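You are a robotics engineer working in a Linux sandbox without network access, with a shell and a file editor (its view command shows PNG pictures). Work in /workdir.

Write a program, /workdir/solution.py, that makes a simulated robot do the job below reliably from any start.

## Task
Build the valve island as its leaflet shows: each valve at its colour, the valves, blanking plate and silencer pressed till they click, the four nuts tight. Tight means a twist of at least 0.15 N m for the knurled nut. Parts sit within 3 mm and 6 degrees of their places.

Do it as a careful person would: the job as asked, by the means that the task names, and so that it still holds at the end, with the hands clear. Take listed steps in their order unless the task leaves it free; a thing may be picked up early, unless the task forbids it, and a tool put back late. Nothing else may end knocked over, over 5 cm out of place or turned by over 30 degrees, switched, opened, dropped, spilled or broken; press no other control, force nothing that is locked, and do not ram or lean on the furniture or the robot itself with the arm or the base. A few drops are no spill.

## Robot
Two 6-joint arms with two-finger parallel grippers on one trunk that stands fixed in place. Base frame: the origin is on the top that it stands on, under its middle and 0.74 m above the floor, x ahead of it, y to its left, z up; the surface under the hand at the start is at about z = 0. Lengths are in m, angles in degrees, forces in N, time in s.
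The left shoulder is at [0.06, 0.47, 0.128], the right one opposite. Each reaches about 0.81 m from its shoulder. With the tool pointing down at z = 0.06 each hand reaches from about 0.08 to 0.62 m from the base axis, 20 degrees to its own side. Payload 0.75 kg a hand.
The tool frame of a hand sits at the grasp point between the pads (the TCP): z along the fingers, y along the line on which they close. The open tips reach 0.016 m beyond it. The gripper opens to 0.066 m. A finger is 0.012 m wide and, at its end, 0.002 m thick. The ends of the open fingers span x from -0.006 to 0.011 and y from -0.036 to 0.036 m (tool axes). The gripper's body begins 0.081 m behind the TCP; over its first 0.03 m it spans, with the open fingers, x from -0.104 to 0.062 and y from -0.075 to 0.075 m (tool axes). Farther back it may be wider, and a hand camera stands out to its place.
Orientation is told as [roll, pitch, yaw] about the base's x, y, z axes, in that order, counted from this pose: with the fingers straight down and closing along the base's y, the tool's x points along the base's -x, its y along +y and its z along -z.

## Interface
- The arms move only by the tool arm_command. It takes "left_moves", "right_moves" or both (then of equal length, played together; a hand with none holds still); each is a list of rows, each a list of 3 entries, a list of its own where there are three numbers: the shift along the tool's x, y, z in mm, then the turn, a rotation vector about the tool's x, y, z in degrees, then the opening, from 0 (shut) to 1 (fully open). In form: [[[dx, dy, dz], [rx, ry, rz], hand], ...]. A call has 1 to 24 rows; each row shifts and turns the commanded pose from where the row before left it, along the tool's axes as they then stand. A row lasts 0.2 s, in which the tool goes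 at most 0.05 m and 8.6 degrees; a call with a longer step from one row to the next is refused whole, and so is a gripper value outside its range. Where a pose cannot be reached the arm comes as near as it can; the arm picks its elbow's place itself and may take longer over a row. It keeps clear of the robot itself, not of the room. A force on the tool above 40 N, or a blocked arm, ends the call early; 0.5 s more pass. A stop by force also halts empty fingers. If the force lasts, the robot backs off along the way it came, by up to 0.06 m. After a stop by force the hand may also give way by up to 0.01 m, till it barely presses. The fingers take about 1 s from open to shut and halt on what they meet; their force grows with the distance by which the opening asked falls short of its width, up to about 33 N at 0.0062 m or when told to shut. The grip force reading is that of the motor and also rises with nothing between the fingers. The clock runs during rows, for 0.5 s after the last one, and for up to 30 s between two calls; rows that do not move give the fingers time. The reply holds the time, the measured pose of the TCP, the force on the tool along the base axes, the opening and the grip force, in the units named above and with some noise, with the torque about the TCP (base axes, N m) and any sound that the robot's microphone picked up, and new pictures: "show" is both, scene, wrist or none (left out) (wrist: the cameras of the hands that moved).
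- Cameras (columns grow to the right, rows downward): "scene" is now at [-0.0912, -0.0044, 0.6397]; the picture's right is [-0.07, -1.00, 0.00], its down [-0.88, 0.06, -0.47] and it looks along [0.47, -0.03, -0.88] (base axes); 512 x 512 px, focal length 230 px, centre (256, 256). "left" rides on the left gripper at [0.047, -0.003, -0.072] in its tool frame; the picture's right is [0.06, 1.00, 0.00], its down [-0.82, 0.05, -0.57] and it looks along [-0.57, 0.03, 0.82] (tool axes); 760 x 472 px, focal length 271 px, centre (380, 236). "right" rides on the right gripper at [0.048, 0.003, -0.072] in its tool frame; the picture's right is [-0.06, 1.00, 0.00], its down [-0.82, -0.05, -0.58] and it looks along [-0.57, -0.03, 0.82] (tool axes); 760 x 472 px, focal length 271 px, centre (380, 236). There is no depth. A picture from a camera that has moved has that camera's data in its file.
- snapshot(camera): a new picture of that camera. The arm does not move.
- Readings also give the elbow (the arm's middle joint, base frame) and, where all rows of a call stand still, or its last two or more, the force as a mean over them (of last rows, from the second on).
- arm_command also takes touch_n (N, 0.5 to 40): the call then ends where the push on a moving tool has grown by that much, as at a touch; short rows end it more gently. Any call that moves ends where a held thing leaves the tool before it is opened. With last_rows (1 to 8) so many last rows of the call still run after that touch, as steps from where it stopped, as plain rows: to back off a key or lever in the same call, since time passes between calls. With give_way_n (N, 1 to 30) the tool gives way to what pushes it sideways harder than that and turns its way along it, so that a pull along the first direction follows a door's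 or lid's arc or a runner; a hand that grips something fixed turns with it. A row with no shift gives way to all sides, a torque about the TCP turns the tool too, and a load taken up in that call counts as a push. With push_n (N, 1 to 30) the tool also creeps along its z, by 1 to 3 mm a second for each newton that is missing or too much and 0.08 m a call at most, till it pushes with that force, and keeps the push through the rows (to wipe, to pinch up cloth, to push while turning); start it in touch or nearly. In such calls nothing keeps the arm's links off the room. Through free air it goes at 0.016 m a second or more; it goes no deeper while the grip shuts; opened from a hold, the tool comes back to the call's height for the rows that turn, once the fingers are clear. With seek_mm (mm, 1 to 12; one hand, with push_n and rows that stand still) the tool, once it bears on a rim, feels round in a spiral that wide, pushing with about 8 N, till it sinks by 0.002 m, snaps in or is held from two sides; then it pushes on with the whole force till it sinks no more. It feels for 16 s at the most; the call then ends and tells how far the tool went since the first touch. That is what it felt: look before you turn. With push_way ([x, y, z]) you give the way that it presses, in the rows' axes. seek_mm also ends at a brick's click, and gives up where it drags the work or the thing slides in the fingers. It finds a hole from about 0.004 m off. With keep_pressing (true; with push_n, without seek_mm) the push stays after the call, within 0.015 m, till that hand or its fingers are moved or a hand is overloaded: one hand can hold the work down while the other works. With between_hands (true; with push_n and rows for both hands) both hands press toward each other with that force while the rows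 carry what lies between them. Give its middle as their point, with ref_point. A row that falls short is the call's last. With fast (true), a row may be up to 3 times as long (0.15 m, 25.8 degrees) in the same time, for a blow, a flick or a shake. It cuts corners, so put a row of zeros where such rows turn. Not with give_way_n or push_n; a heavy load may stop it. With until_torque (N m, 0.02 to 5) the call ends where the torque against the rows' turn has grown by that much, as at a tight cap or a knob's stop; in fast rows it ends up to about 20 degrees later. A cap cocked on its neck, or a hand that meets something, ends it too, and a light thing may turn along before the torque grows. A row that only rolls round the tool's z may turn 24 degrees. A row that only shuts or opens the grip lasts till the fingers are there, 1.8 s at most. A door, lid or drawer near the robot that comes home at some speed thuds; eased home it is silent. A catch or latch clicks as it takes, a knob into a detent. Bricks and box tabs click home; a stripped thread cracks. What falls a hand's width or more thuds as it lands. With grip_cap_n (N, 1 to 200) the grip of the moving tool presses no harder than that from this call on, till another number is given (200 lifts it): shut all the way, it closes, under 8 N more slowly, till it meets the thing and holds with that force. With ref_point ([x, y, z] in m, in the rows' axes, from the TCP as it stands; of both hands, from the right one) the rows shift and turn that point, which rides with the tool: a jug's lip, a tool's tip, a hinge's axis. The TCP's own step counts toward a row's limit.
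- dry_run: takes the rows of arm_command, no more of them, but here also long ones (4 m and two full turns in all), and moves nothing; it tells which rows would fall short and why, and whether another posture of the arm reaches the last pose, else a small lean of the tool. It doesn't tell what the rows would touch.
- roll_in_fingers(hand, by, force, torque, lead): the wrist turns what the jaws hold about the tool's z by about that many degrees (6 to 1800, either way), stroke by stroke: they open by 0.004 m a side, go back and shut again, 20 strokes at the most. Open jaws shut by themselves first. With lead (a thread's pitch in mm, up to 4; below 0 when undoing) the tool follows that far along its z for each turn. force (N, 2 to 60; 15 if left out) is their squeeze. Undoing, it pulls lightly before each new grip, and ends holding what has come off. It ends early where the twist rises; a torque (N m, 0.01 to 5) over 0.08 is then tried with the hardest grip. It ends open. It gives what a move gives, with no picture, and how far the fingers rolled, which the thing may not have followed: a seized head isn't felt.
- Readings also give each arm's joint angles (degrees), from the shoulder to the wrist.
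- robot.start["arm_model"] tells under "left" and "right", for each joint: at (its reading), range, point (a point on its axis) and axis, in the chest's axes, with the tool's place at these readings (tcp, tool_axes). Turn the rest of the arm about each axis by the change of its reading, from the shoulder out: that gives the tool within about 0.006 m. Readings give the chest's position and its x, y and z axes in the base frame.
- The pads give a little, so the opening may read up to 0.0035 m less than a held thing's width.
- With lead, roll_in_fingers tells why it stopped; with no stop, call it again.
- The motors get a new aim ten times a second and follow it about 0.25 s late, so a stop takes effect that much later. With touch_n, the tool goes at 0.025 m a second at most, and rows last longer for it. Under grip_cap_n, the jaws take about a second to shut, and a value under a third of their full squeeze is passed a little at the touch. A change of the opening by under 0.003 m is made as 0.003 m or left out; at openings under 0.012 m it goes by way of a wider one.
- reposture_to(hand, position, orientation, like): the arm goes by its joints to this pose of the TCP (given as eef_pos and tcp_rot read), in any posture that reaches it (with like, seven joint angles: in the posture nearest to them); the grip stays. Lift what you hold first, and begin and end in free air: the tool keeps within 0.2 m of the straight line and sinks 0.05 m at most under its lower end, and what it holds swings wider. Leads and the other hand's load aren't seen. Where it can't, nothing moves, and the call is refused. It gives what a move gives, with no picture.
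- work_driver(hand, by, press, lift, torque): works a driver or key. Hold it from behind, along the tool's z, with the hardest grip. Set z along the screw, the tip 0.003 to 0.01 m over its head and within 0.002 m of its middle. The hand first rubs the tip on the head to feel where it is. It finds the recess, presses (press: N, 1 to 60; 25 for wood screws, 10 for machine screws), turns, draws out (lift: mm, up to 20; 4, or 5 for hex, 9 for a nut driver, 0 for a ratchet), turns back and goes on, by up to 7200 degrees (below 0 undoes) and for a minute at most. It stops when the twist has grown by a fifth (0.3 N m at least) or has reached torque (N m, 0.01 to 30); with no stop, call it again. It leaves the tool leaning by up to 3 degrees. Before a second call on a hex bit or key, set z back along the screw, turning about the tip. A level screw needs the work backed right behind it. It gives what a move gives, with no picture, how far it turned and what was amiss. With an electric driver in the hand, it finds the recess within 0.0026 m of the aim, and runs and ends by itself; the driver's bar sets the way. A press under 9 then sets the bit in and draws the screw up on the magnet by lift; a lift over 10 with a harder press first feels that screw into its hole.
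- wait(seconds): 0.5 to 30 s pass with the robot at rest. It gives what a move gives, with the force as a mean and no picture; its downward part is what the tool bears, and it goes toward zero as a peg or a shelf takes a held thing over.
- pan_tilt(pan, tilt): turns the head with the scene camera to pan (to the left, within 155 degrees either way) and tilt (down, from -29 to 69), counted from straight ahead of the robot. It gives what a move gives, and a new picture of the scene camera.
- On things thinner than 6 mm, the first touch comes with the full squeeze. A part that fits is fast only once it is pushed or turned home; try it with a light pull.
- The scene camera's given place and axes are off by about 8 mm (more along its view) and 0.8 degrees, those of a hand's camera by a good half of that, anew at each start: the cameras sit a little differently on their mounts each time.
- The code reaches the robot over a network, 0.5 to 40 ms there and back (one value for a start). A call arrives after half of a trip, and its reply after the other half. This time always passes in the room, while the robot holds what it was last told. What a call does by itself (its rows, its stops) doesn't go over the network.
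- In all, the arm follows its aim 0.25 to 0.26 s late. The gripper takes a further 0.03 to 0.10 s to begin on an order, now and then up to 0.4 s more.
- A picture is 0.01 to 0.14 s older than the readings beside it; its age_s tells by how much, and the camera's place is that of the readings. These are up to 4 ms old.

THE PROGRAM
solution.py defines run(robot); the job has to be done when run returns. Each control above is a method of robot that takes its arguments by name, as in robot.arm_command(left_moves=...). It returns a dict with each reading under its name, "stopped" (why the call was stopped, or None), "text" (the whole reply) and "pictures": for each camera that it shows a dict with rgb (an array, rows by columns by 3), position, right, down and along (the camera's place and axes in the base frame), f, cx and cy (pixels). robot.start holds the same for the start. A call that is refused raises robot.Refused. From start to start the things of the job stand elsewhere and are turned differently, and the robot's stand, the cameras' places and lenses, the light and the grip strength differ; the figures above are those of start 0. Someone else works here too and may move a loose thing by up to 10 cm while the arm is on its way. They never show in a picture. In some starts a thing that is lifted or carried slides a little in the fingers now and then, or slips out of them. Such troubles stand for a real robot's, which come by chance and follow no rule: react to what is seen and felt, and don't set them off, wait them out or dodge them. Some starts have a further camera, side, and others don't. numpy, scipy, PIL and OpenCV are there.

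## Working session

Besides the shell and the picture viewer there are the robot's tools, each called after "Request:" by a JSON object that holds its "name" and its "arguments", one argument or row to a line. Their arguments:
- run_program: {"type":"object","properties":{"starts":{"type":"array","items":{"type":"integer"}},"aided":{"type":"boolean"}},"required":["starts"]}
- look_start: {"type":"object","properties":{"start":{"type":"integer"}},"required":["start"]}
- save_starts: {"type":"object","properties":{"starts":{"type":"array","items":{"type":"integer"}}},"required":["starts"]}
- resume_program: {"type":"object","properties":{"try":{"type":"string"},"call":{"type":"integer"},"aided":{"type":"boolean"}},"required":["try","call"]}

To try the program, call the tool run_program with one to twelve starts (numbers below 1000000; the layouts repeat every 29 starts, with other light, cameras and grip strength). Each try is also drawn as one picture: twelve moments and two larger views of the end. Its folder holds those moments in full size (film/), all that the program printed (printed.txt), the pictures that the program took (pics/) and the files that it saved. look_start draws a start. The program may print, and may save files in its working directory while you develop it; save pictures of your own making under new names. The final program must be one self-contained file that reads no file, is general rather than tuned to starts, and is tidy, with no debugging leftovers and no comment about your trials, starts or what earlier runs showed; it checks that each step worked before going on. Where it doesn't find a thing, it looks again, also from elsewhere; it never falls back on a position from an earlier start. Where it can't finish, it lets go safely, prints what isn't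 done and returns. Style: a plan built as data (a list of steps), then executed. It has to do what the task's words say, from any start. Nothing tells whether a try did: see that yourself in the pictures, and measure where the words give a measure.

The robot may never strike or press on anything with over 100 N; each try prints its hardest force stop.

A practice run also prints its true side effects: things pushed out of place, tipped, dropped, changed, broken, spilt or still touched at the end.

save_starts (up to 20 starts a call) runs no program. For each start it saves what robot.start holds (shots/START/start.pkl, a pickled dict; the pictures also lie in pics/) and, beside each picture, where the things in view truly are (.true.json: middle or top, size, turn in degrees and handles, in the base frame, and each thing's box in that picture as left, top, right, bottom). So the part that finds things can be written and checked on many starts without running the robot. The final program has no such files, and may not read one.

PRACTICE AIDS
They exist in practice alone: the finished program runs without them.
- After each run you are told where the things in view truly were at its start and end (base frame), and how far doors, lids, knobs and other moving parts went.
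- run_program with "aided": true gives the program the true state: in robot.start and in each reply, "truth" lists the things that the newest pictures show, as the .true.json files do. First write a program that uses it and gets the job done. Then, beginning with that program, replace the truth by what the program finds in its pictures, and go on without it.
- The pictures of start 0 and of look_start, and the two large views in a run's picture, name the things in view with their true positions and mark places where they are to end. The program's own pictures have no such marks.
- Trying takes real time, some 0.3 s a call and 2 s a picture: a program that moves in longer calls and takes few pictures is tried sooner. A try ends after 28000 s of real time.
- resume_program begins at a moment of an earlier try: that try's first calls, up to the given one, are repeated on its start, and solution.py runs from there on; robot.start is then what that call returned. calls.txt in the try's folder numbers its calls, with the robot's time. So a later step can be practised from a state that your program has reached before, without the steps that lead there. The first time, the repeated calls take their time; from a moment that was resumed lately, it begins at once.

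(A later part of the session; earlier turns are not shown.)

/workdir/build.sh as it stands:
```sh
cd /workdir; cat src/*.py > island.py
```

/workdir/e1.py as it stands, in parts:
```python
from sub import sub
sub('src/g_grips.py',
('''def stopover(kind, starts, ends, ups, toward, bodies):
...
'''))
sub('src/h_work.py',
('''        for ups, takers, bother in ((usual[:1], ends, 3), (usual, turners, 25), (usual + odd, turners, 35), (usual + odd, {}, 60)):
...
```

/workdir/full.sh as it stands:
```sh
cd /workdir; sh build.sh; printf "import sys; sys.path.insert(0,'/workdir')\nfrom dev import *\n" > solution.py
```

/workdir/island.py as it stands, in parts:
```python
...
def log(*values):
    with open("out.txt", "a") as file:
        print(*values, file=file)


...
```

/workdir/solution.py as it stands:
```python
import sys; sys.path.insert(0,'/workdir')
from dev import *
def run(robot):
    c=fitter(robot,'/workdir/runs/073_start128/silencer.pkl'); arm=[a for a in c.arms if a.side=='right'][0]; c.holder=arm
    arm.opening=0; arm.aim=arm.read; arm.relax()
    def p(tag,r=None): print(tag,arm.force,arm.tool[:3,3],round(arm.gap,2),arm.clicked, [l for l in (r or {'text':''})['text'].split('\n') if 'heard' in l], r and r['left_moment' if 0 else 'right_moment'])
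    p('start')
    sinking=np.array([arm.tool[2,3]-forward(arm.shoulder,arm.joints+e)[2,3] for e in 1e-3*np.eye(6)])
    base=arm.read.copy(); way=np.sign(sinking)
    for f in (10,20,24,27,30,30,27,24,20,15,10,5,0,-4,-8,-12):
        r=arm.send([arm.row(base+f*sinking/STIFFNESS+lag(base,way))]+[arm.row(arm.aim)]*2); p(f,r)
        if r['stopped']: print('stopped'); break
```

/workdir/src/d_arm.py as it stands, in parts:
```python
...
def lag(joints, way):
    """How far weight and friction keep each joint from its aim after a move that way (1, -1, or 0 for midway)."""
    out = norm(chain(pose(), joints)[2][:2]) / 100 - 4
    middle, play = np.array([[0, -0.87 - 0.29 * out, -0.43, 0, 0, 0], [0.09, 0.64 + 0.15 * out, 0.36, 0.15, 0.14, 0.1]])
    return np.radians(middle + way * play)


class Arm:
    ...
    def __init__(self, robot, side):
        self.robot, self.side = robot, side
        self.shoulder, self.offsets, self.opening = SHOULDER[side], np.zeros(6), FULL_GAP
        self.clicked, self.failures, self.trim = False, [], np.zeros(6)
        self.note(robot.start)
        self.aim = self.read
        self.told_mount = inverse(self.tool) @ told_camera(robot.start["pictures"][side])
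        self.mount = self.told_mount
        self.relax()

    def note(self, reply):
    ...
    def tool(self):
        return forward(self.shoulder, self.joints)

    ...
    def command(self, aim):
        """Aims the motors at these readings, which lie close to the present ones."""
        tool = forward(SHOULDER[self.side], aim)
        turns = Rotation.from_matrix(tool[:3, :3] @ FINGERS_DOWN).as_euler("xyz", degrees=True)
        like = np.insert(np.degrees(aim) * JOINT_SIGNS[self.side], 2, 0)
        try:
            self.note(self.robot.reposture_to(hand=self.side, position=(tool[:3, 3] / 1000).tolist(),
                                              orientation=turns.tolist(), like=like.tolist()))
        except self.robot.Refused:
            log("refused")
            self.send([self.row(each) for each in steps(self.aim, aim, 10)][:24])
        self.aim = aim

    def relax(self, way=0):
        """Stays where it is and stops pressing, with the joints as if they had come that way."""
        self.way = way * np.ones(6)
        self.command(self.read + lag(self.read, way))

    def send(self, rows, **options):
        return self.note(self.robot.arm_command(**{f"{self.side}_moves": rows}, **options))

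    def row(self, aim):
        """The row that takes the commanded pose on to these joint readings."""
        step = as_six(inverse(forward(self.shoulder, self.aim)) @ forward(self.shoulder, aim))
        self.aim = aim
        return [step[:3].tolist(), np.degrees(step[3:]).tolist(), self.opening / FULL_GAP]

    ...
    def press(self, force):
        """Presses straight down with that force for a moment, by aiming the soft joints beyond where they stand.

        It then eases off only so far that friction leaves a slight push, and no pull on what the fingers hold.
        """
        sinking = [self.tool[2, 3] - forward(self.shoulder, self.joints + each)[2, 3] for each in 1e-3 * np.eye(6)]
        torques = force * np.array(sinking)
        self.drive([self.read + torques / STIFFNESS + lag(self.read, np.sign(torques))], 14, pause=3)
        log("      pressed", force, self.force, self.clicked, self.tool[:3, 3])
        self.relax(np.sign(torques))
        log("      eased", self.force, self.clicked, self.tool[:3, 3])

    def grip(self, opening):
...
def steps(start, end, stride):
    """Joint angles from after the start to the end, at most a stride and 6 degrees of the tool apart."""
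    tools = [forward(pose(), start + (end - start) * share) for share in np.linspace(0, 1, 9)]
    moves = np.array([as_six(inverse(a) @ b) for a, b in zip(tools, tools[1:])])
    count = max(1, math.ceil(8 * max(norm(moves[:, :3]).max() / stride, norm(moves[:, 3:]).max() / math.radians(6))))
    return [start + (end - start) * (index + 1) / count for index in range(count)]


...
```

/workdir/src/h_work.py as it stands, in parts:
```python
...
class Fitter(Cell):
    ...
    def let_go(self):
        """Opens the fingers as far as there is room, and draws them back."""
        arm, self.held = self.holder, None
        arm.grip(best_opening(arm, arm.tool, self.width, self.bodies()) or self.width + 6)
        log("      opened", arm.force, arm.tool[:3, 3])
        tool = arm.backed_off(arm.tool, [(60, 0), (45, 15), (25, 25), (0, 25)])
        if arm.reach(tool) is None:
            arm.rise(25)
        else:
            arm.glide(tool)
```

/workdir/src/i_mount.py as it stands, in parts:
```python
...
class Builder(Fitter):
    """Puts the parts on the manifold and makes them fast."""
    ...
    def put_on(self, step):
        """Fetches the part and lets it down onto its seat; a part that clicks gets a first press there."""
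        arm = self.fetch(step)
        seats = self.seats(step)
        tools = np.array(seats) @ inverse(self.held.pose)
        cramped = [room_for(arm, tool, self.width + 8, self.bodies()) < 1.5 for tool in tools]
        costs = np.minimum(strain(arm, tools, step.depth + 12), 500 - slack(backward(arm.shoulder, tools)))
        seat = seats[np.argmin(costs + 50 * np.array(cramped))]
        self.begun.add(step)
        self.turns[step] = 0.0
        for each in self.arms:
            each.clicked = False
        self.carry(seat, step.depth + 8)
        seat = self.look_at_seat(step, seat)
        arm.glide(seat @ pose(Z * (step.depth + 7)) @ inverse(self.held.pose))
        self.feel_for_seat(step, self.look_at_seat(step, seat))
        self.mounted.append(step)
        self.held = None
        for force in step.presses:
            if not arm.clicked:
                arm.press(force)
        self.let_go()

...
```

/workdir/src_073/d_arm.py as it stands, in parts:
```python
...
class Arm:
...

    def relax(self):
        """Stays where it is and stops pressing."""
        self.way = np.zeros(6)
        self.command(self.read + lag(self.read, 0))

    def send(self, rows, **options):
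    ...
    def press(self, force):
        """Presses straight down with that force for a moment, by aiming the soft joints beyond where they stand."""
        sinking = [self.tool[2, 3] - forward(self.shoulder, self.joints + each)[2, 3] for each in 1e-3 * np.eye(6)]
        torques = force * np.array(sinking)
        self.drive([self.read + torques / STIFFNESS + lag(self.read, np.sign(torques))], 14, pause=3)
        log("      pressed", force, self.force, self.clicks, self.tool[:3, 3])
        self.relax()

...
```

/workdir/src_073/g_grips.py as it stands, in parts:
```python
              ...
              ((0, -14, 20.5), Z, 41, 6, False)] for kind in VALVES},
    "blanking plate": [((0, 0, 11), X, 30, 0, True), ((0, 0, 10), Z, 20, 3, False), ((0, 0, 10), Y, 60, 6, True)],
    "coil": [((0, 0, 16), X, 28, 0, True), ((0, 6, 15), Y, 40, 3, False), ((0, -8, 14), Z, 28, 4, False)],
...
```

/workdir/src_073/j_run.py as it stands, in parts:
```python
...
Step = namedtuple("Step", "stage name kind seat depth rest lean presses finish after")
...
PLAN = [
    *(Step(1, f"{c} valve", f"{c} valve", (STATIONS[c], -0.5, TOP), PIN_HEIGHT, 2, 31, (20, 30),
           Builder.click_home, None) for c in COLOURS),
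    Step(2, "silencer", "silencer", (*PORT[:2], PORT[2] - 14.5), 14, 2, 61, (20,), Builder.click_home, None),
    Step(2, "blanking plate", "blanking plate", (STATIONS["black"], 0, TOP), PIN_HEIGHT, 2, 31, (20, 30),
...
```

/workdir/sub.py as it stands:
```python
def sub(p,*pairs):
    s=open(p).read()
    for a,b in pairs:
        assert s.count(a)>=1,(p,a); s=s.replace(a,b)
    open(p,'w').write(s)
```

```bash
cd /workdir; cat src/b_shapes.py; cat src/e_room.py
```

```text
# ---------------------------------------------------------------- the shapes of the things

# A paint is the colour of a face that looks up and that of an upright one, which mirrors the mat.
MAT = np.array([70, 112, 90], np.float32)
PAINT = {
    "black": ((42, 40, 42), (20, 27, 24)), "hole": ((10, 12, 10), (10, 12, 10)),
    "silver": ((165, 165, 165), (70, 88, 78)), "steel": ((175, 175, 172), (140, 145, 140)),
    "grey": ((130, 130, 132), (85, 95, 90)), "collar": ((85, 85, 87), (55, 62, 58)),
    "white": ((215, 212, 200), (150, 160, 145)), "brass": ((200, 155, 55), (100, 90, 25)),
    "orange": ((235, 110, 55), (170, 85, 40)), "red": ((210, 45, 38), (135, 35, 28)),
    "green": ((45, 150, 62), (22, 100, 35)), "yellow": ((235, 180, 45), (160, 130, 25)),
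    "blue": ((35, 105, 210), (18, 72, 135)), "card": ((150, 115, 68), (135, 105, 62)),
}
# Eight corners, the four lower ones first; a radius makes it an upright rod; exact: its edges are fitted.
Solid = namedtuple("Solid", "corners radius paint exact")
FACES = np.array([(0, 1, 2, 3), (4, 5, 6, 7), (0, 1, 5, 4), (1, 2, 6, 5), (2, 3, 7, 6), (3, 0, 4, 7)])
EDGES = [(4, 5), (5, 6), (6, 7), (7, 4), (0, 1), (1, 2), (2, 3), (3, 0), (0, 4), (1, 5), (2, 6), (3, 7)]


def prism(outline, z, paint, exact=True, radius=0):
    return Solid(np.array([(x, y, level) for level in z for x, y in outline], float), radius, paint, exact)


def box(x, y, z, paint, exact=True, radius=0):
    return prism([(x[0], y[0]), (x[1], y[0]), (x[1], y[1]), (x[0], y[1])], z, paint, exact, radius)


def rod(x, y, radius, z, paint, exact=True):
    return box((x - radius, x + radius), (y - radius, y + radius), z, paint, exact, radius)


def decal(level):
    """The heights of a print on a face."""
    return level, level + 0.05


def moved(solids, where):
    return [solid._replace(corners=apply(where, solid.corners)) for solid in solids]


def hull(solid):
    """Sixteen points that span the solid."""
    if not solid.radius:
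        return np.vstack([solid.corners] * 2)
    x, y, _ = solid.corners.mean(0)
    return np.array([(x + solid.radius * math.cos(a), y + solid.radius * math.sin(a), z)
                     for z in solid.corners[[0, 4], 2] for a in np.arange(8) * math.pi / 4])


class Shape:
    """Convex solids in a thing's own frame: they can be drawn, and give points along their edges."""

    def __init__(self, solids, spacing=2.0):
        self.solids, self.spacing = solids, spacing
        corners = np.array([s.corners for s in solids])
        self.low, self.high = corners.min(1), corners.max(1)
        self.centres = corners.mean(1)
        self.middle = (self.low.min(0) + self.high.max(0)) / 2
        self.size = self.high.max(0) - self.low.min(0)
        faces = corners[:, FACES]
        normals = unit(np.cross(faces[:, :, 2] - faces[:, :, 0], faces[:, :, 3] - faces[:, :, 1]))
        self.normals = normals * np.sign((normals * (faces.mean(2) - self.centres[:, None])).sum(2))[..., None]
        self.levels = (self.normals * faces.mean(2)).sum(2)
        self.radii = np.array([s.radius for s in solids], float)
        self.paints = np.array([PAINT[s.paint] for s in solids], np.float32)
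        self.bulky = self.high[:, 2] - self.low[:, 2] > 0.5
        self.hulls = np.array([hull(s) for s, bulky in zip(solids, self.bulky) if bulky])
        self.corners = self.hulls.reshape(-1, 3)
        rows = [row for index, s in enumerate(solids) if s.exact for row in self._edges_of(index, s)]
        self.edges = np.array(rows).reshape(-1, 7)

    def _edges_of(self, index, solid):
        if solid.radius:
            count = max(8, round(2 * math.pi * solid.radius / self.spacing))
            for z in (self.high[index, 2], self.low[index, 2])[:1 + int(self.bulky[index])]:
                for a in np.arange(count) * 2 * math.pi / count:
                    out = np.array([math.cos(a), math.sin(a), 0])
                    yield (*(np.r_[self.centres[index, :2], z] + solid.radius * out), -out[1], out[0], 0, index)
            return
        for i, j in EDGES[:12 if self.bulky[index] else 4]:
            a, b = solid.corners[[i, j]]
            count = int(norm(b - a) / self.spacing)
            for share in np.linspace(0, 1, count + 1)[1:-1]:
                yield (*(a + (b - a) * share), *unit(b - a), index)

    def outline(self, eye):
        """Rows of point, tangent and solid along all edges, with the rods' outlines as seen from the eye."""
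        rows = [self.edges]
        for index in np.flatnonzero((self.radii > 0) & self.bulky):
            toward, radius = (eye - self.centres[index])[:2], self.radii[index]
            if self.solids[index].exact and norm(toward) > 1.5 * radius:
                for sign in (-1, 1):
                    a = math.atan2(toward[1], toward[0]) + sign * math.acos(radius / norm(toward))
                    x, y = self.centres[index, :2] + radius * np.array([math.cos(a), math.sin(a)])
                    heights = np.arange(self.low[index, 2] + 1, self.high[index, 2] - 0.9, self.spacing)
                    rows += [[(x, y, z, 0, 0, 1, index)] for z in heights]
        return np.vstack(rows)

    def hit(self, eye, rays):
        """For each ray: how far along it the shape begins (inf if nowhere), the solid there and its normal."""
        toward = (rays @ self.normals.reshape(-1, 3).T).reshape(len(rays), -1, 6).astype(np.float32)
        toward[np.abs(toward) < 1e-9] = 1e-9
        reach = (self.levels - self.normals @ eye).astype(np.float32) / toward
        entries = np.where(toward < 0, reach, -np.inf)
        face = entries.argmax(2)
        enter, leave = entries.max(2), np.where(toward > 0, reach, np.inf).min(2)
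        round_ = np.flatnonzero(self.radii)
        if len(round_):
            offset = eye[:2] - self.centres[round_, :2]
            a, b = (rays[:, :2] ** 2).sum(1)[:, None] + 1e-12, rays[:, :2] @ offset.T
            root = b * b - a * ((offset ** 2).sum(1) - self.radii[round_] ** 2)
            half = np.sqrt(np.maximum(root, 0))
            near = np.where(root > 0, (-b - half) / a, np.inf)
            face[:, round_] = np.where(near > enter[:, round_], 6, face[:, round_])
            enter[:, round_] = np.maximum(enter[:, round_], near)
            leave[:, round_] = np.minimum(leave[:, round_], (-b + half) / a)
        enter[(enter >= leave) | (enter <= 0)] = np.inf
        solid = enter.argmin(1)
        every = np.arange(len(rays))
        depth, face = enter[every, solid], face[every, solid]
        normal = self.normals[solid, face % 6]
        wall = (face == 6) & np.isfinite(depth)
        normal[wall] = unit((eye + rays[wall] * depth[wall, None] - self.centres[solid[wall]]) * [1, 1, 0])
        return depth, solid, normal

    def clearance(self, points):
        """How far each point is from the rods, and from the boxes round the other solids."""
        gaps = np.maximum(self.low[self.bulky] - points[:, None], points[:, None] - self.high[self.bulky])
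        rods = self.bulky & (self.radii > 0)
        gaps[:, rods[self.bulky], 0] = norm(points[:, None, :2] - self.centres[rods, :2]) - self.radii[rods]
        gaps[:, rods[self.bulky], 1] = -1e3
        return (norm(np.maximum(gaps, 0)) + np.minimum(gaps.max(2), 0)).min(1)


TOP = 34.0  # the manifold's top above the table
STATIONS = {"red": -110, "green": -62, "yellow": -14, "blue": 34, "black": 82}
PORT = np.array([132, 8, 49.5])
PIN_HEIGHT, STEM_Y, BODY_TOP, STEM_TOP, COIL_HEIGHT = 10.0, 14.0, 32.0, 72.0, 28.0
PINS = [(0, -20), (7, 20)]  # from the middle of a station
ARROW = [(-8.3, -11.8), (8.3, -11.8), (0.05, -25.3), (-0.05, -25.3)]  # printed on the blanking plate
VALVES = [f"{paint} valve" for paint in ("red", "green", "yellow", "blue")]


def manifold_shape():
    solids = [box((-154.2, 154.2), (-41.5, 41.5), (0, TOP), "silver"),
              box((-165, -154), (-8, 8), (9, 25), "brass", False),
              rod(*PORT[:2], 9.4, (TOP, PORT[2]), "brass"), rod(*PORT[:2], 4.5, decal(PORT[2]), "hole", False)]
    for paint, x in STATIONS.items():
        solids += [box((x - 14, x + 14), (-41.5, -32.8), decal(TOP), paint),
                   box((x - 16, x + 16), (-49, -41.5), (11, 23), "collar", False)]
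        solids += [rod(x - 4, y, 3, decal(TOP), "hole") for y in (-9, 0, 9)]
        solids += [rod(x + dx, y, 3, (TOP, TOP + PIN_HEIGHT), "steel", False) for dx, y in PINS]
    return Shape(solids, 4.0)


def valve_shape(paint):
    return Shape([box((-14.9, 14.9), (-30, 30), (0, 11.5), "black"),
                  box((-14.9, 14.9), (-30, 30), (11.5, 31.5), "silver"),
                  box((-15.1, 15.1), (-30.1, -19.5), (13, 30.5), paint, False),
                  box((-14, 14), (-29.7, -2.6), (31.5, 41), paint), rod(0, -16.1, 3.9, decal(41.8), "brass"),
                  rod(0, STEM_Y, 4.35, (31.5, 60), "steel"), rod(0, STEM_Y, 3.9, (60, STEM_TOP), "steel")], 1.5)


def leaflet_shape(length):
    """The leaning sheet, as strips so that the boxes round them follow it, and its stand."""
    strips = [box((-210, 210), (0, 2), (low, min(low + 35, length)), "white") for low in range(0, length, 35)]
    return Shape(moved(strips, turn(X, -27)) + [box((-210, 210), (9, 0.64 * length), (0, 15), "white", False)], 8.0)


def cartons_shape():
    """The two labelled cartons at the back of the bench, likewise as strips."""
    solids = []
    for front, yaw, (depth, width, height) in ((0, -76, 0), -3, (91, 121, 47)), ((6, 87.5, 0), 4, (100, 140, 65)):
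        ticks = np.linspace(-width / 2, width / 2, 5)
        strips = [box((0, depth), span, (0, height), "card") for span in zip(ticks, ticks[1:])]
        label = box((-0.1, 0), (-0.38 * width, 0.38 * width), (0.25 * height, 0.75 * height), "white", False)
        solids += moved([*strips, label], pose(front) @ turn(Z, yaw))
    return Shape(solids, 4.0)


SHAPES = {
    "manifold": manifold_shape(),
    **{kind: valve_shape(kind.split()[0]) for kind in VALVES},
    "blanking plate": Shape([box((-14.8, 14.8), (-29.9, 29.9), (0, 19.3), "black"),
                             *(rod(x, y, 3.2, decal(-0.05), "hole") for x, y in PINS),
                             prism(ARROW, decal(20.6), "white")], 1.5),
    "silencer": Shape([rod(0, 0, 3.7, (0.5, 14.5), "collar"), rod(0, 0, 8.8, (14.5, 21.8), "collar"),
                       rod(0, 0, 8.6, (21.8, 53.3), "white")], 1.5),
    "coil": Shape([box((-13.9, 13.9), (-13.9, 13.9), (0, COIL_HEIGHT), "black"),
                   rod(0, 0, 5.05, decal(COIL_HEIGHT), "hole"), rod(0, 0, 5.05, decal(-0.05), "hole"),
                   box((-8.3, 8.3), (13.9, 25.7), (5, 24.5), "grey"), rod(0, 19.9, 2.8, decal(25.5), "orange")], 1.5),
    "nut": Shape([rod(0, 0, 11.25, (3.5, 13.9), "brass"), rod(0, 0, 8, (0, 3.5), "brass", False),
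                  rod(0, 0, 4.1, decal(14), "hole"), rod(0, 0, 4.1, decal(-0.05), "hole")], 1.0),
    "holder": Shape([box((-25, 25), (-22.4, 22.4), (0, 18), "black"), rod(0, 0, 4.6, decal(18), "hole")]),
    "leaflet": leaflet_shape(297), "leaflet's foot": leaflet_shape(35), "cartons": cartons_shape(),
    "wall": Shape([box((125, 300), (-1300, 500), (0, 800), "white")], 100.0),  # in the cartons' frame
}
FEET = [((-15, 0), 55), ((60, 470), 108), ((60, -470), 108)]  # where the robot stands on the mat
ROUND = ("nut", "silencer")
MARKED = ("coil", "blanking plate")  # only a lamp or an arrow tells which of their sides is up
# For each kind of loose thing, the directions in its own frame that may point up: the usual ones, the others.
UPS = {
    **{kind: ([Z, X, -X], [Y, -Y, np.array([0, 35, -40])]) for kind in VALVES},
    "blanking plate": ([Z], [-Z, X, -X, Y, -Y]), "coil": ([Z], [-Z, X, -X, Y]),
    "silencer": ([Y], [-Z]), "nut": ([Z], [-Z, Y]), "holder": ([Z], []),
}


def resting(kind, up):
    """The pose in which the thing lies on the table with that side up and its middle over the origin."""
    shape, axis = SHAPES[kind], np.cross(up, Z)
    turned = turn(unit(axis) if norm(axis) > 1e-6 else X, angle(up, Z))
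    middle = apply(turned, shape.middle)
    return pose([-middle[0], -middle[1], -apply(turned, shape.corners)[:, 2].min()]) @ turned


@functools.cache
def island_shape(mounted):
    """The manifold with the parts of these steps on it."""
    parts = [solid for step in mounted for solid in moved(SHAPES[step.kind].solids, pose(step.seat))]
    return Shape(SHAPES["manifold"].solids + parts, 4.0)


def fingers_shape(gap):
    """The two fingers in the tool's frame: a wedge each, and its bulky root."""
    solids = []
    for s in (-1, 1):
        y = s * gap / 2
        wedge = [(18.8, y + s * 3.8, -39.4), (-20.5, y + s * 3.5, -39.4), (-20.5, y + s * 20.5, -39.4),
                 (18.8, y + s * 20.8, -39.4), (7.3, y - s * 0.6, 15.5), (-2.8, y - s * 0.6, 15.9),
                 (-2.8, y + s * 0.4, 15.9), (7.3, y + s * 0.4, 15.5)]
        solids += [Solid(np.array(wedge), 0, "black", True),
                   box((-30, 29), sorted((y + s * 2.5, y + s * 25)), (-70, -38), "black", False)]
    return Shape(solids, 1.5)


# ---------------------------------------------------------------- keeping clear of things

FIXTURES = Shape([box((-125, 10), (-28, 28), (0, 1500), "black"), rod(-20, 0, 50, (0, 25), "grey"),
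                  *(box((-150, 0), (y - 65, y + 65), (0, 80), "black") for y in (-470, 470)),
                  *(rod(60, y, radius, (0, z), "black") for y in (-470, 470) for radius, z in ((106, 25), (80, 170)))])
CRUISE = 90  # longer moves keep above this height, which no loose thing reaches


@functools.cache
def hand_balls(gap):
    """Rows of x, y, z and radius in the tool's frame that cover the hand."""
    rows = [(x, y, -100, 22) for x in (-15, 15) for y in (-56, -28, 0, 28, 56)]
    rows += [(x, y, -83, 12) for x in (-24, 0, 24) for y in range(-64, 65, 16) if abs(x) + abs(y) > 40]
    rows += [(47, 0, -80, 18), (-80, 0, -108, 30), (-50, 0, -110, 20)]
    rows += [(0, 0, z, 48) for z in (-145, -180, -215)]
    for s in (-1, 1):
        rows += [(x, s * (gap / 2 + 14), z, 16) for x in (-15, 15) for z in (-50, -70)]
        for z in (15.5, 9, 1, -8, -18, -28, -38):
            up = (15.7 - z) / 55
            rows += [(x, s * (gap / 2 + y), z, 0) for x in np.linspace(-3 - 17.5 * up, 7.5 + 11.5 * up, 3)
                     for y in (4 * up, 2 + 19 * up)]
    return np.array(rows)


def arm_balls(arm, joints, gap, held=None):
    """The same in the base frame, with the forearm and with a body that rides in the tool's frame."""
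    tool, elbow, wrist = chain(arm.shoulder, joints)
    own = hand_balls(round(gap))
    if held:
        own = np.vstack([own, np.c_[apply(held.pose, held.shape.corners), np.zeros(len(held.shape.corners))]])
    forearm = np.c_[np.linspace(elbow, wrist, 6), np.full(6, 42)]
    return np.vstack([np.c_[apply(tool, own[:, :3]), own[:, 3]], forearm])


def clearance(balls, bodies, table=0.0):
    """The least distance from the balls to the bodies and to the table, which counts as that much lower."""
    centres, radii = balls[:, :3], balls[:, 3]
    least = (centres[:, 2] - radii).min() + table
    for shape, where in bodies:
        local = (centres - where[:3, 3]) @ where[:3, :3]
        near = norm(np.maximum(np.abs(local - shape.middle) - shape.size / 2, 0)) - radii < least
        if near.any():
            least = min(least, (shape.clearance(local[near]) - radii[near]).min())
    return least


def route(arm, goal, bodies, held=None, margin=20.0):
    """Joint angles to pass through on the way to the goal, the way as low and short as is clear; else None."""
    def room(path):
        return clearance(np.vstack([arm_balls(arm, joints, arm.opening, held) for joints in path]), bodies)

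    def leg_is_clear(a, b, needed):
        ends = min(room([a]), room([b]))
        return room(steps(a, b, 12.0)) >= min(needed, 0.8 * ends, ends - 1)

    def drawn_in(joints, height):
        out = rotation(Z * joints[0])
        inner = backward(arm.shoulder, arm.shoulder @ pose(out @ [280, 0, height - 128], out @ FINGERS_DOWN))
        return np.r_[inner[:5], joints[5]]

    def ways_between(start, end):
        far = norm((forward(arm.shoulder, start) - forward(arm.shoulder, end))[:2, 3]) > 70
        lifts = [max(far * CRUISE - clearance(arm_balls(arm, each, arm.opening, held), []), 0) for each in (start, end)]
        for more in (0, 40, 80, 130):
            yield [arm.raised(each, lift + more) for each, lift in zip((start, end), lifts) if lift + more]
        for level, height in itertools.product((200, 290), (50, 0, 110)):
            yield [arm.raised(start, height), drawn_in(start, level), drawn_in(end, level), arm.raised(end, height)]

    def roomier(joints, needed):
        """Joint angles near these at which the hand has more room."""
        tool = forward(arm.shoulder, joints)
        options = [arm.reach(pose(shift + Z * rise) @ tool) for shift in lattice(25, 25, X, Y) for rise in (10, 35)]
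        options = [each for each in options if each is not None and leg_is_clear(joints, each, needed)]
        return max([joints, *options], key=lambda each: room([each]))

    out, back = [arm.joints], [goal]
    for needed in np.array([1, 0.8, 0.6]) * margin:
        for way in ways_between(out[-1], back[0]):
            path = [out[-1], *way, back[0]]
            if (all(room([joints]) >= min(needed, room(path[:1]), room(path[-1:])) for joints in way)
                    and all(leg_is_clear(a, b, needed) for a, b in zip(path, path[1:]))):
                return out[1:] + way + back
        out, back = out + [roomier(out[-1], needed)], [roomier(back[0], needed)] + back
    return None


def tool_axes(yaw, lean=0.0, toward=0.0):
    """Fingers down and turned by yaw, then leant so that they point toward that heading."""
    return (turn(Z, toward) @ turn(Y, -lean) @ turn(Z, yaw - toward))[:3, :3] @ FINGERS_DOWN


def viewing(point, axes, distance):
    """The pose of the tool whose camera sees the point from that far, ahead of the fingers."""
    return pose(point - axes @ (np.array([47, 0, -72]) + distance * unit(np.array([-0.2, 0, 1]))), axes)
```

```bash
cd /workdir; python - <<'E'
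import glob,re
for f in sorted(glob.glob('runs/0[4-7]*/out.txt')):
    t=open(f).read()
    for s in re.split('STEP ',t)[1:]:
        if s.startswith('blanking'):
            mv=re.findall(r'move blanking plate .*?\] (\w+) [\d.]+ (\d+) lean (\d+) None',s)
            dn=re.findall(r'down blanking plate \[\s*\S+\s+\S+\s+(\S+)',s)
            pr=re.findall(r'pressed (\d+) ',s)
            print(f[5:17],mv[-1:] ,dn,pr,re.findall('heard: (\w+)',s))
E
```

```text
044_start3/o [('right', '60', '0')] ['0.3'] ['20', '30'] ['snap']
044_start8/o [('right', '60', '0')] ['0.2'] ['20'] ['snap']
045_start10/ [('right', '60', '0')] ['6.64', '-0.01'] ['20'] ['snap']
045_start11/ [('right', '60', '1')] ['0.07'] ['20'] ['snap']
045_start12/ [('right', '60', '0')] ['0.9'] ['20'] ['snap']
045_start21/ [('right', '60', '0')] ['0.75'] ['20'] ['snap']
045_start6/o [('right', '60', '0')] ['0.04'] ['20'] ['snap']
045_start9/o [('right', '60', '0')] ['-0.27'] ['20', '30'] ['snap']
046_start10/ [('right', '60', '0')] ['6.88', '8.44', '0.27'] ['20', '30'] ['snap']
046_start11/ [('right', '60', '1')] ['0.39'] ['20'] ['snap']
046_start12/ [('right', '60', '0')] ['0.26'] ['20'] ['snap']
046_start14/ [('right', '60', '0')] ['-0.49'] ['20'] ['snap']
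046_start15/ [('right', '60', '0')] ['0.55'] ['20'] ['snap']
046_start6/o [('right', '60', '0')] ['0.2'] ['20'] ['snap']
050_start58/ [('right', '60', '0')] ['0.26'] ['20'] ['snap']
050_start59/ [('right', '60', '0')] ['-0.22'] ['20'] ['snap']
050_start60/ [('right', '60', '0')] ['-0.93'] ['20'] ['snap']
050_start61/ [('right', '60', '0')] ['-0.1'] ['20', '30'] ['snap']
050_start62/ [('right', '60', '0')] ['0.48'] ['20'] ['snap']
050_start63/ [('right', '60', '0')] ['-0.21'] ['20'] ['snap']
051_start65/ [('right', '60', '0')] ['-0.46'] ['20'] ['snap']
051_start66/ [('right', '60', '0')] ['0.33'] ['20'] ['snap']
051_start71/ [('right', '60', '0')] ['0.23'] ['20'] ['snap']
051_start74/ [('right', '60', '0')] ['0.25'] ['20'] ['snap']
051_start75/ [('right', '60', '0')] ['-0.53'] ['20'] ['snap']
051_start76/ [('left', '60', '15')] ['1.17'] ['20', '30'] ['snap']
056_start79/ [('right', '30', '15')] ['0.82'] ['20'] ['snap']
056_start81/ [('right', '30', '15')] ['0.96'] ['20', '30'] ['snap']
056_start85/ [('right', '30', '15')] ['1.16'] ['20', '30'] ['snap']
056_start86/ [('right', '30', '15')] ['1.03'] ['20', '30', '25'] ['snap']
056_start87/ [('right', '30', '15')] ['0.46'] ['20', '30', '25'] ['snap']
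056_start88/ [('right', '30', '15')] ['0.94'] ['20', '30', '25'] ['snap']
056_start89/ [('right', '30', '15')] ['3.53'] ['20', '30', '25'] ['snap']
056_start90/ [('right', '30', '15')] ['1.73'] ['20', '30'] ['snap']
058_start91/ [('right', '30', '15')] ['1.3'] ['20', '30'] ['snap']
058_start92/ [('right', '30', '15')] ['0.92'] ['20'] ['snap']
058_start93/ [('right', '30', '15')] ['2.43'] ['20', '30', '25'] ['snap']
058_start94/ [('right', '30', '15')] ['2.59'] ['20', '30', '25'] ['snap']
058_start95/ [('right', '30', '15')] ['3.24'] ['20', '30', '25'] ['snap']
058_start96/ [('right', '30', '15')] ['0.64'] ['20', '30', '25'] ['snap']
058_start97/ [('right', '30', '15')] ['1.93'] ['20', '30'] ['snap', 'pop', 'snap']
058_start98/ [('right', '30', '15')] ['1.23'] ['20', '30', '25'] ['snap']
059_start100 [('right', '30', '15')] ['2.17'] ['20', '30', '25'] ['snap']
059_start101 [('right', '30', '15')] ['1.38'] ['20', '30', '25'] ['snap']
059_start102 [('right', '60', '0')] ['0.54'] ['20'] ['snap']
059_start103 [('right', '30', '15')] ['2.9'] ['20', '30'] ['snap']
059_start104 [('right', '30', '15')] ['2.76'] ['20', '30', '25'] ['snap']
059_start105 [('left', '30', '15')] [] [] []
059_start105 [('left', '30', '15')] [] [] []
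059_start106 [('right', '30', '15')] ['3.77'] ['20', '30', '25'] ['snap']
059_start99/ [('right', '30', '15')] ['1.21'] ['20', '30'] ['snap']
060_start105 [('left', '30', '15')] ['0.28'] ['20'] ['snap']
062_start107 [('left', '30', '15')] ['3.61'] ['20', '30', '25'] ['snap']
062_start108 [('right', '30', '15')] ['3.03'] ['20'] ['snap']
062_start109 [('right', '30', '15')] ['2.37'] ['20', '30', '25'] ['snap']
062_start110 [('right', '30', '15')] ['1.45'] ['20', '30'] ['snap']
062_start111 [('right', '30', '15')] ['1.59'] ['20'] ['snap']
062_start112 [('right', '60', '0')] ['0.28'] ['20'] ['snap']
062_start113 [('right', '30', '15')] ['1.3'] ['20', '30'] ['snap']
062_start114 [('right', '30', '15')] ['0.69'] ['20'] ['snap']
073_start123 [('right', '30', '15')] ['2.17'] ['20', '30', '25'] ['snap']
073_start124 [('right', '30', '15')] ['2.74'] ['20', '30', '25'] ['snap']
073_start125 [('right', '30', '15')] ['1.4'] ['20'] ['snap']
073_start126 [('right', '30', '15')] ['1.39'] ['20'] ['snap']
073_start127 [('right', '30', '15')] ['1.14'] ['20', '30', '25'] ['snap']
073_start128 [('right', '30', '15')] ['2.11'] ['20', '30'] ['snap', 'pop']
073_start129 [('right', '30', '15')] ['7.19', '2.3'] ['20', '30', '25'] ['snap']
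073_start130 [('right', '30', '15')] ['7.63', '1.12'] ['20', '30', '25'] ['snap']
074_start128 [('right', '30', '15')] ['1.78'] ['20', '30'] ['snap', 'pop', 'snap']<stdin>:9: SyntaxWarning: invalid escape sequence '\w'
```

```bash
cd /workdir; python - <<'E'
import glob,re,collections
import numpy as np
T=collections.defaultdict(list)
for f in sorted(glob.glob('runs/0[5-7]*/out.txt')):
    t=open(f).read()
    for s in re.split('STEP ',t)[1:]:
        n=s.split('\n')[0]
        if 'valve' in n or n=='silencer':
            mv=re.findall(r'move '+n+r' .*?\] (\w+) [\d.]+ (\d+) lean (\d+) None',s)
            dn=re.findall(r'down '+n+r' \[\s*\S+\s+\S+\s+(\S+)',s)
            pr=re.findall(r'pressed (\d+) ',s)
            if mv and dn: T[('silencer' if n=='silencer' else 'first' if 'red' in n else 'other',mv[-1][1],round(int(mv[-1][2])/15)*15)].append((float(dn[-1]),len(pr)))
for k,v in sorted(T.items()):
    v=np.array(v); print(k,len(v),'down',np.percentile(v[:,0],[0,10,50,90,100]).round(1),'presses',np.bincount(v[:,1].astype(int)))
E
```

```text
('first', '30', 0) 52 down [-0.4  0.1  0.9  1.7  4.1] presses [ 0 47  5]
('other', '30', 0) 1 down [0.9 0.9 0.9 0.9 0.9] presses [0 1]
('other', '30', 15) 156 down [-1.1  0.3  1.2  1.8  4.4] presses [  0 143  13]
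('silencer', '18', 30) 37 down [0.6 1.3 1.8 2.1 2.3] presses [ 0 34  3]
('silencer', '18', 45) 15 down [0.7 0.9 1.4 2.3 2.6] presses [ 0 14  1]
```

```bash
cd /workdir; python - <<'E'
from sub import sub
sub('src/d_arm.py',
 ('''        """Presses straight down with that force for a moment, by aiming the soft joints beyond where they stand.

        It then eases off only so far that friction leaves a slight push, and no pull on what the fingers hold.
        """
''','''        """Presses straight down with that force for a moment, by aiming the soft joints beyond where they stand."""
'''),
 ('''        self.relax(np.sign(torques))
        log("      eased", self.force, self.clicked, self.tool[:3, 3])
''','''        self.relax()
'''),
 ('''    def relax(self, way=0):
        """Stays where it is and stops pressing, with the joints as if they had come that way."""
        self.way = way * np.ones(6)
        self.command(self.read + lag(self.read, way))
''','''    def relax(self):
        """Stays where it is and stops pressing."""
        self.way = np.zeros(6)
        self.command(self.read + lag(self.read, 0))
'''),
 ('''            self.note(self.robot.reposture_to(hand=self.side, position=(tool[:3, 3] / 1000).tolist(),
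                                              orientation=turns.tolist(), like=like.tolist()))
        except self.robot.Refused:
            log("refused")
            self.send([self.row(each) for each in steps(self.aim, aim, 10)][:24])
        self.aim = aim
''','''            reply = self.note(self.robot.reposture_to(hand=self.side, position=(tool[:3, 3] / 1000).tolist(),
                                                      orientation=turns.tolist(), like=like.tolist()))
        except self.robot.Refused:
            log("refused")
            reply = self.send([self.row(each) for each in steps(self.aim, aim, 10)][:24])
        self.aim = self.read if reply["stopped"] else aim
'''))
sub('src/h_work.py',('''        log("      opened", arm.force, arm.tool[:3, 3])
''',''))
sub('src/g_grips.py',('"blanking plate": [((0, 0, 11), X, 30, 0, True)','"blanking plate": [((0, 0, 13), X, 30, 0, True)'))
sub('src/j_run.py',('''PIN_HEIGHT, 2, 31, (20, 30),
         Builder.click_home, None),
    *(Step(3''','''PIN_HEIGHT, 2, 31, (),
         Builder.click_home, None),
    *(Step(3'''))
sub('src/i_mount.py',('''"""Fetches the part and lets it down onto its seat; a part that clicks gets a first press there."""''','''"""Fetches the part, lets it down onto its seat and gives it the step's first presses there."""'''))
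E
diff -r src src_073 | grep -c '^[<>]'; grep -h "!.*stopped" runs/0[5-7]*/out.txt | sed 's/.*stopped/stopped/' | cut -c1-70 | sed 's/row [0-9]*/row N/' | sort | uniq -c; sh build.sh;  sh from.sh 073_start128 silencer "blanking plate"
```

```text
35
      9 stopped (left hand): the held thing left the tool; the commanded pose 
      1 stopped (right hand): the force on the tool passed its limit at 40 N (
      2 stopped in row N (left hand): the force on the tool passed its limit a
      4 stopped in row N (left hand): the held thing left the tool; the comma
      8 stopped in row N (left hand): the held thing left the tool; the comman
     43 stopped in row N (left hand): the torque grew by the amount asked; the
      9 stopped in row N (right hand): the force on the tool passed its limit 
      6 stopped in row N (right hand): the held thing left the tool; the comma
280 501.6 s wait
```

Request:
{"name": "resume_program", "arguments": {
  "try": "073_start128",
  "call": 280
}}

```text
start 128: the program ran to its end; ended at 572 s after 45 calls; force stops 0; side effects: none; picture: runs/076_start128/film.png
truly, at the start (base frame, m): valve manifold middle [0.309, -0.112, 0.025], turned -88.0 degrees; solenoid coil middle [0.398, -0.043, 0.014], turned 10.0 degrees; solenoid coil middle [0.171, -0.249, 0.014], turned -81.0 degrees; solenoid coil middle [0.185, -0.024, 0.014], turned -44.0 degrees; solenoid coil middle [0.411, -0.255, 0.014], turned -106.0 degrees; red valve middle [0.321, 0.299, 0.036], turned -65.0 degrees; knurled nut middle [0.401, 0.108, 0.007], turned -98.0 degrees; green valve middle [0.167, 0.091, 0.015], turned -61.0 degrees; knurled nut middle [0.466, 0.064, 0.007], turned -122.0 degrees; yellow valve middle [0.19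, 0.273, 0.015], turned 70.0 degrees; knurled nut middle [0.478, 0.283, 0.007], turned 97.0 degrees; blue valve middle [0.33, 0.22, 0.036], turned -55.0 degrees; knurled nut middle [0.383, 0.411, 0.007], turned 110.0 degrees; silencer middle [0.323, -0.388, 0.009], turned -65.0 degrees; blanking plate middle [0.516, -0.418, 0.01], turned -117.0 degrees; valve island leaflet middle [0.629, -0.148, 0.133], turned -86.0 degrees
truly, at the end (base frame, m): valve manifold middle [0.309, -0.112, 0.025], turned -88.0 degrees; solenoid coil middle [0.398, -0.043, 0.014], turned 10.0 degrees; solenoid coil middle [0.171, -0.249, 0.014], turned -81.0 degrees; solenoid coil middle [0.185, -0.024, 0.014], turned -44.0 degrees; solenoid coil middle [0.411, -0.255, 0.014], turned -106.0 degrees; red valve middle [0.309, -0.007, 0.07], turned -88.0 degrees; knurled nut middle [0.401, 0.108, 0.007], turned -98.0 degrees; green valve middle [0.31, -0.055, 0.07], turned -88.0 degrees; knurled nut middle [0.466, 0.064, 0.007], turned -122.0 degrees; yellow valve middle [0.312, -0.103, 0.07], turned -88.0 degrees; knurled nut middle [0.478, 0.283, 0.007], turned 97.0 degrees; blue valve middle [0.314, -0.15, 0.07], turned -88.0 degrees; knurled nut middle [0.383, 0.411, 0.007], turned 110.0 degrees; silencer middle [0.325, -0.248, 0.063], turned 142.0 degrees; blanking plate middle [0.315, -0.198, 0.044], turned -88.0 degrees; silencer holder middle [0.38, -0.405, 0.009], turned -90.0 degrees
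left: []
```

```bash
cd /workdir; cat runs/076_start128/out.txt | cut -c1-200; cat src/h_work.py
```

```text
STEP blanking plate
#view 0 right
   identify [ 514. -412.    0.] blanking plate [ 517. -417.   10.] [1.  8.5] 0.85
move blanking plate [ 517. -417.   10.] right 4.2 30 lean 15 None
#view 1 right
#view 2 right
   near 0.96 [-0.12  0.33 -0.37  0.19  0.01  0.09]
      miss [0.22 0.93 0.43] [ 0.11 -0.03 -0.04 -0.02 -0.01  0.1 ]
      miss [-0.27  0.34  0.32] [ 0.05  0.01 -0.12  0.07  0.28 -0.13]
#view 3 right
   gripped 0.95 109 [ 0.59 -0.12 -0.36  0.34 -0.09  0.17]
#view 4 right
   held 0.95 106 [-0.03 -0.02  0.    0.01  0.07  0.02]
   island 0.73 159 [ 0.09 -1.48 -0.13 -0.01  0.01  0.51]
   rel [ 0.58  0.55 29.08 -0.06 -0.01 -0.66]
#view 5 right
   held 0.94 104 [-0.01 -0.02 -0.   -0.09  0.04  0.01]
   island 0.68 125 [-0.08 -0.13 -0.28 -0.    0.01  0.11]
   rel [ 0.58 -0.2  15.71 -0.14  0.03 -0.28]
      miss [-0.11  0.22  0.33] [-0.07 -0.04 -0.04  0.26  0.02 -0.25]
   entry [-0.28 -0.16 14.33 -0.13  0.13  0.04]
      sank 5.8 [-0.11  0.21 -6.11]
      sank 11.6 [  0.08   0.03 -12.43]
      sank 17.3 [  0.18  -0.17 -13.13]
      lowered [  0.18  -0.17 -13.13]
   down blanking plate [-0.05  0.09  1.31  0.07  0.01 -0.01]
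#view 6 right
   island 0.71 287 [-0.24  0.2  -0.15 -0.02 -0.05 -0.03]
      miss [-0.38  0.49  1.15] [ 0.06 -0.12 -0.07  0.07  0.13 -0.07]
      sank 6.0 [ 0.71  0.11 -4.91]
      lowered [ 0.61  0.11 -5.09]
   ! time_s: 565.0 | heard: snap ([319.2, -197.9, 70.3], [1.6, 3.7, 31.8], 13.7)
      pressed 25 [ 1.6  3.7 31.8] True [ 319.18 -197.86   70.27]
MARK blanking_plate 568.5
#view 7 scene
# ---------------------------------------------------------------- the work

class Fitter(Cell):
    """Fetches the parts, turning them over and passing them on by way of the table where need be."""

    def seats(self, step):
        return equivalents(step.kind, self.manifold @ pose(step.seat))

    def next_move(self, step):
        """The part to take for a step, and the way to move it: to its seat, or else to a better place for that."""
        kind, options, moves = step.kind, grips(step.kind), []
        ends = ways_to_hold(self.arms, kind, self.seats(step), self.bodies(), step.depth + 12, step.lean)
        ends = {key: way for key, way in ends.items() if options[key[1]].steady}
        if not ends:
            raise Trouble("no hand can reach the seat")
        starts = {thing: ways_to_hold(self.arms, kind, equivalents(kind, thing.pose), self.bodies(but=thing))
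                  for thing in self.loose if thing.kind == kind}
        starts = {thing: ways for thing, ways in starts.items() if ways}
        for thing, ways in starts.items():
            for (arm, number), (cost, where) in ways.items():
                if (arm, number) in ends:
                    cost += ends[arm, number][0] - options[number].cost
                    moves.append((thing, Way(cost, arm, options[number], where, None)))
        toward, (usual, odd) = apply(self.manifold, step.seat), UPS[kind]
        upright = [pose([250, 0, 0]) @ turn(Z, yaw) @ resting(kind, usual[0]) for yaw in range(0, 360, 20)]
        turners = ways_to_hold(self.arms, kind, upright, [], lean=PUTTING_LEAN)
        detours = [(usual[:1], ends, 3), (usual, turners, 25), (odd, turners, 35), (usual + odd, {}, 60)]
        for ups, takers, bother in detours:
            if all(way.cost > bother + 9 for _, way in moves):
                for (thing, ways), up in itertools.product(starts.items(), ups):
                    way = stopover(kind, ways, takers, up, toward, self.bodies(but=thing))
                    moves += [(thing, way._replace(cost=way.cost + bother))] if way else []
        return min(moves, key=lambda move: move[1].cost, default=(None, None))

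    def fetch(self, step):
        """Gets a part into a hand that can put it on its seat; gives that arm."""
        for count in range(16):
            if all(thing.kind != step.kind for thing in self.loose):
                self.look_for(step.kind)
            thing, way = self.next_move(step)
            thing = thing or min((each for each in self.loose if each.kind == step.kind), key=lambda each: each.quality)
            if not thing.quality:
                self.inspect(thing.middle, [way.arm] if way else self.arms)
                thing.visits += 1
                self.loose = [each for each in self.loose if each.quality or each.visits < 3]
                continue
            self.last_place = thing.middle
            if not way:
                self.draw_out(thing)
                continue
            log("move", thing.kind, thing.middle.round(), way.arm.side, round(way.cost, 1), way.grip.width,
                "lean", round(angle(-(way.start @ way.grip.pose)[:3, 2], Z)), None if way.stop is None else way.stop[:3, 3].round())
            thing = self.approach(thing, way)
            if thing and self.close_on(thing, way):
                self.lift()
                if way.stop is None:
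                    return way.arm
                self.put_down(way.arm, way.stop)
            elif count > 4:
                way.arm.failures.append(way.start @ way.grip.pose)
        raise Trouble("the part doesn't get any nearer")

    def look_for(self, kind):
        """Seeks a missing part with the head's camera, then with the hands' cameras all over the mat."""
        view = self.overview()
        self.survey(view)
        likely = [each.middle for each in self.loose if each.kind == kind] + patches(view, self.bodies(), 1100, False)
        places = [np.array([x, y, 0.0]) for x in range(-10, 640, 128) for y in range(-525, 526, 150)]
        places = [p for p in places if clearance(np.array([[*p[:2], 10, 0]]), self.surroundings()) > 0]
        places.sort(key=lambda place: norm(place - self.last_place))
        for place in likely + places:
            self.inspect(place, [min(self.arms, key=lambda arm: norm(place - arm.shoulder[:3, 3]))], fine=True)
            if any(thing.kind == kind and thing.quality for thing in self.loose):
                return
        raise Trouble(f"no {kind} is to be found")

    def hover(self, arm, tool, backs):
        """Goes to a pose behind this one of the tool, as far back as the arm can."""
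        for back, rise in backs:
            joints = arm.reach(pose(Z * rise) @ tool @ pose(-Z * back))
            if joints is not None and clearance(arm_balls(arm, joints, arm.opening), self.bodies()) > 4:
                return self.go(arm, joints)
        arm.failures.append(tool)
        raise Trouble("there is no room to come near")

    def approach(self, thing, way):
        """Looks at the part from close by; gives it as now seen, or None if the way no longer suits it."""
        way.arm.opening = FULL_GAP
        self.hover(way.arm, way.start @ way.grip.pose, [(65, 0), (45, 25), (45, 0), (20, 25), (0, 25)])
        self.notice(way.arm.view(), thing.middle)
        for seen in self.loose:
            if seen.kind == thing.kind and seen.quality and norm(seen.middle - thing.middle) < 20:
                seen.pose = nearest_equivalent(seen.kind, seen.pose, way.start)
                tool = seen.pose @ way.grip.pose
                if (norm(as_six(inverse(way.start) @ seen.pose)[3:]) < 0.4
                        and np.isfinite(strain(way.arm, tool, 20, TAKING_LEAN + 5))
                        and best_opening(way.arm, tool, way.grip.width, self.bodies(but=seen))):
                    return seen
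        return None

    def close_on(self, thing, way):
        """Grips the part, unless a last look shows that it lies otherwise by now; tells whether it did."""
        arm, grip = way.arm, way.grip
        arm.opening = best_opening(arm, thing.pose @ grip.pose, grip.width, self.bodies(but=thing))
        arm.glide(arm.backed_off(thing.pose @ grip.pose, [(22, 0), (12, 12), (0, 18)]))
        before = thing.pose
        self.sharpen(arm.view(), thing, 4)
        log("   near", round(thing.quality, 2), six(before, thing.pose))
        if thing.quality < 0.4 or angle(thing.pose[:3, 2], before[:3, 2]) > 30:
            thing.quality = 0
            arm.rise(40)
            return False
        thing.pose = nearest_equivalent(thing.kind, thing.pose, before)
        tool = thing.pose @ grip.pose
        arm.glide(pose(Z * 4) @ tool)
        arm.alight(tool, 0.9)
        arm.grip(0)
        self.loose.remove(thing)
        self.holder, self.held = arm, Thing(thing.kind, inverse(arm.tool) @ thing.pose)
        self.grip, self.width = grip, grip.width
        return True

    def lift(self):
        self.check_grip()
        self.learn_held(self.holder.view())
        self.holder.rise(25)
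        self.check_grip()

    def draw_out(self, thing):
        """Slides a part into the open that can't be taken where it lies."""
        way = way_out(self.arms, thing, self.bodies(but=thing))
        if not way:
            raise Trouble(f"no hand can get at the {thing.kind}")
        log("draw out", thing.kind, thing.middle.round(), way.arm.side, round(way.cost, 1), way.stop[:3, 3].round())
        thing = self.approach(thing, way)
        if thing and self.close_on(thing, way):
            slide = way.stop @ inverse(way.start)
            way.arm.glide(pose(Z * 2) @ slide @ way.arm.tool)
            way.arm.lower(4)
            self.let_go()
            self.loose.append(Thing(thing.kind, slide @ thing.pose))

    def check_grip(self):
        if not -4 < self.holder.gap - self.width < 3:
            raise Trouble(f"the fingers don't hold the {self.held.kind} as they should")

    def learn_held(self, view):
        """Measures how the part lies in the fingers while it still rests on the table."""
        tool, held = self.holder.tool, self.held
        shape, where = held.body.shape, tool @ held.pose
        edges, shifts = visible_edges(view, Body(shape, where), []), lattice(5, 0.7, X, Y)
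        turns = [0] if held.kind == "nut" else range(-8, 9, 2)
        where = sweep(view, where, edges, pose(apply(tool, PAD)), shifts, Z, turns)
        seen = fit(view, Body(shape, where), [1.5, 1.5, 0.7, 0.7, 0.7, 2], (5, 3, 2), self.bodies())
        log("   gripped", round(seen.quality, 2), seen.count, six(tool @ held.pose, seen.pose))
        if seen.quality < 0.35:
            raise Trouble(f"the {held.kind} can't be made out in the fingers")
        held.pose, self.traced = inverse(tool) @ seen.pose, trace(view, Body(shape, seen.pose))

    def look_at_held(self, view):
        """Follows the part if it has slid in the fingers."""
        tool, held = self.holder.tool, self.held
        shape, where, axes = held.body.shape, tool @ held.pose, tool[:3, :3]
        seen = fit(view, Body(shape, where), [1, 0.3, 1, 0.5, 1.5, 0.5], (3, 2), axes=axes, traced=self.traced)
        if seen.quality < 0.8:
            where = sweep(view, where, self.traced, tool @ pose(PAD), lattice(10, 1, X, Z), Y, range(-24, 25, 3))
            slid = fit(view, Body(shape, where), [1.5, 0.5, 1.5, 2, 3, 2], (4, 3, 2), axes=axes, traced=self.traced)
            log("   slid?", round(seen.quality, 2), round(slid.quality, 2), six(tool @ held.pose, slid.pose))
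            if slid.quality > seen.quality + 0.07:
                seen = slid
        log("   held", round(seen.quality, 2), seen.count, six(tool @ held.pose, seen.pose))
        if seen.quality < 0.45:
            raise Trouble(f"the {held.kind} can't be made out in the fingers")
        held.pose = inverse(tool) @ seen.pose

    def carry(self, where, least):
        """Takes the held part through free air to some way above a pose: at least that far."""
        tool = self.holder.backed_off(where @ inverse(self.held.pose), [(0, least + more) for more in (12, 8, 4, 0)])
        self.go(self.holder, self.holder.joints_for(tool), 15)
        self.check_grip()

    def put_down(self, arm, where):
        self.carry(where, 8)
        self.look_at_held(arm.view())
        tool = where @ inverse(self.held.pose)
        arm.glide(pose(Z * 6) @ tool)
        arm.lower(11)
        thing = Thing(self.held.kind, pose((arm.tool - tool)[:3, 3] * [1, 1, 0]) @ where, 0.5)
        self.let_go()
        self.loose.append(thing)

    def set_aside(self):
        """Stands the held part on a free place on the table, by feel."""
        arm, held, bodies = self.holder, self.held, self.bodies()

        def lowest():
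            return apply(arm.tool @ held.pose, held.body.shape.corners)[:, 2].min()

        if lowest() > 8:
            if clearance(arm_balls(arm, arm.joints, arm.gap, held.body), bodies) < 8:
                arm.rise(45)
            starts = {(arm, self.grip.number): (0, arm.tool @ held.pose)}
            ups = itertools.chain(*UPS[held.kind])
            ways = (stopover(held.kind, starts, {}, up, arm.tool[:3, 3], bodies) for up in ups)
            way = next(filter(None, ways), None)
            if way:
                self.go(arm, arm.joints_for(pose(Z * 20) @ way.stop @ self.grip.pose), 15)
        arm.lower(lowest() + 7)
        self.let_go()

    def free_hands(self):
        """Puts down what is held, and lifts the hands away from things."""
        for arm in self.arms:
            arm.relax()
        if self.held:
            self.holder.grip(0)
            if self.holder.gap > 3:
                self.set_aside()
        self.held = None
        for arm in self.arms:
            arm.grip(arm.gap + 8)
            if clearance(arm_balls(arm, arm.joints, arm.gap), self.bodies()) < 20:
                arm.rise(50)
            arm.grip(FULL_GAP)

    def let_go(self):
        """Opens the fingers as far as there is room, and draws them back."""
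        arm, self.held = self.holder, None
        arm.grip(best_opening(arm, arm.tool, self.width, self.bodies()) or self.width + 6)
        tool = arm.backed_off(arm.tool, [(60, 0), (45, 15), (25, 25), (0, 25)])
        if arm.reach(tool) is None:
            arm.rise(25)
        else:
            arm.glide(tool)
```

```bash
cd /workdir; sh full.sh; rm -rf src_077; cp -r src src_077
```

```text
(no output)
```

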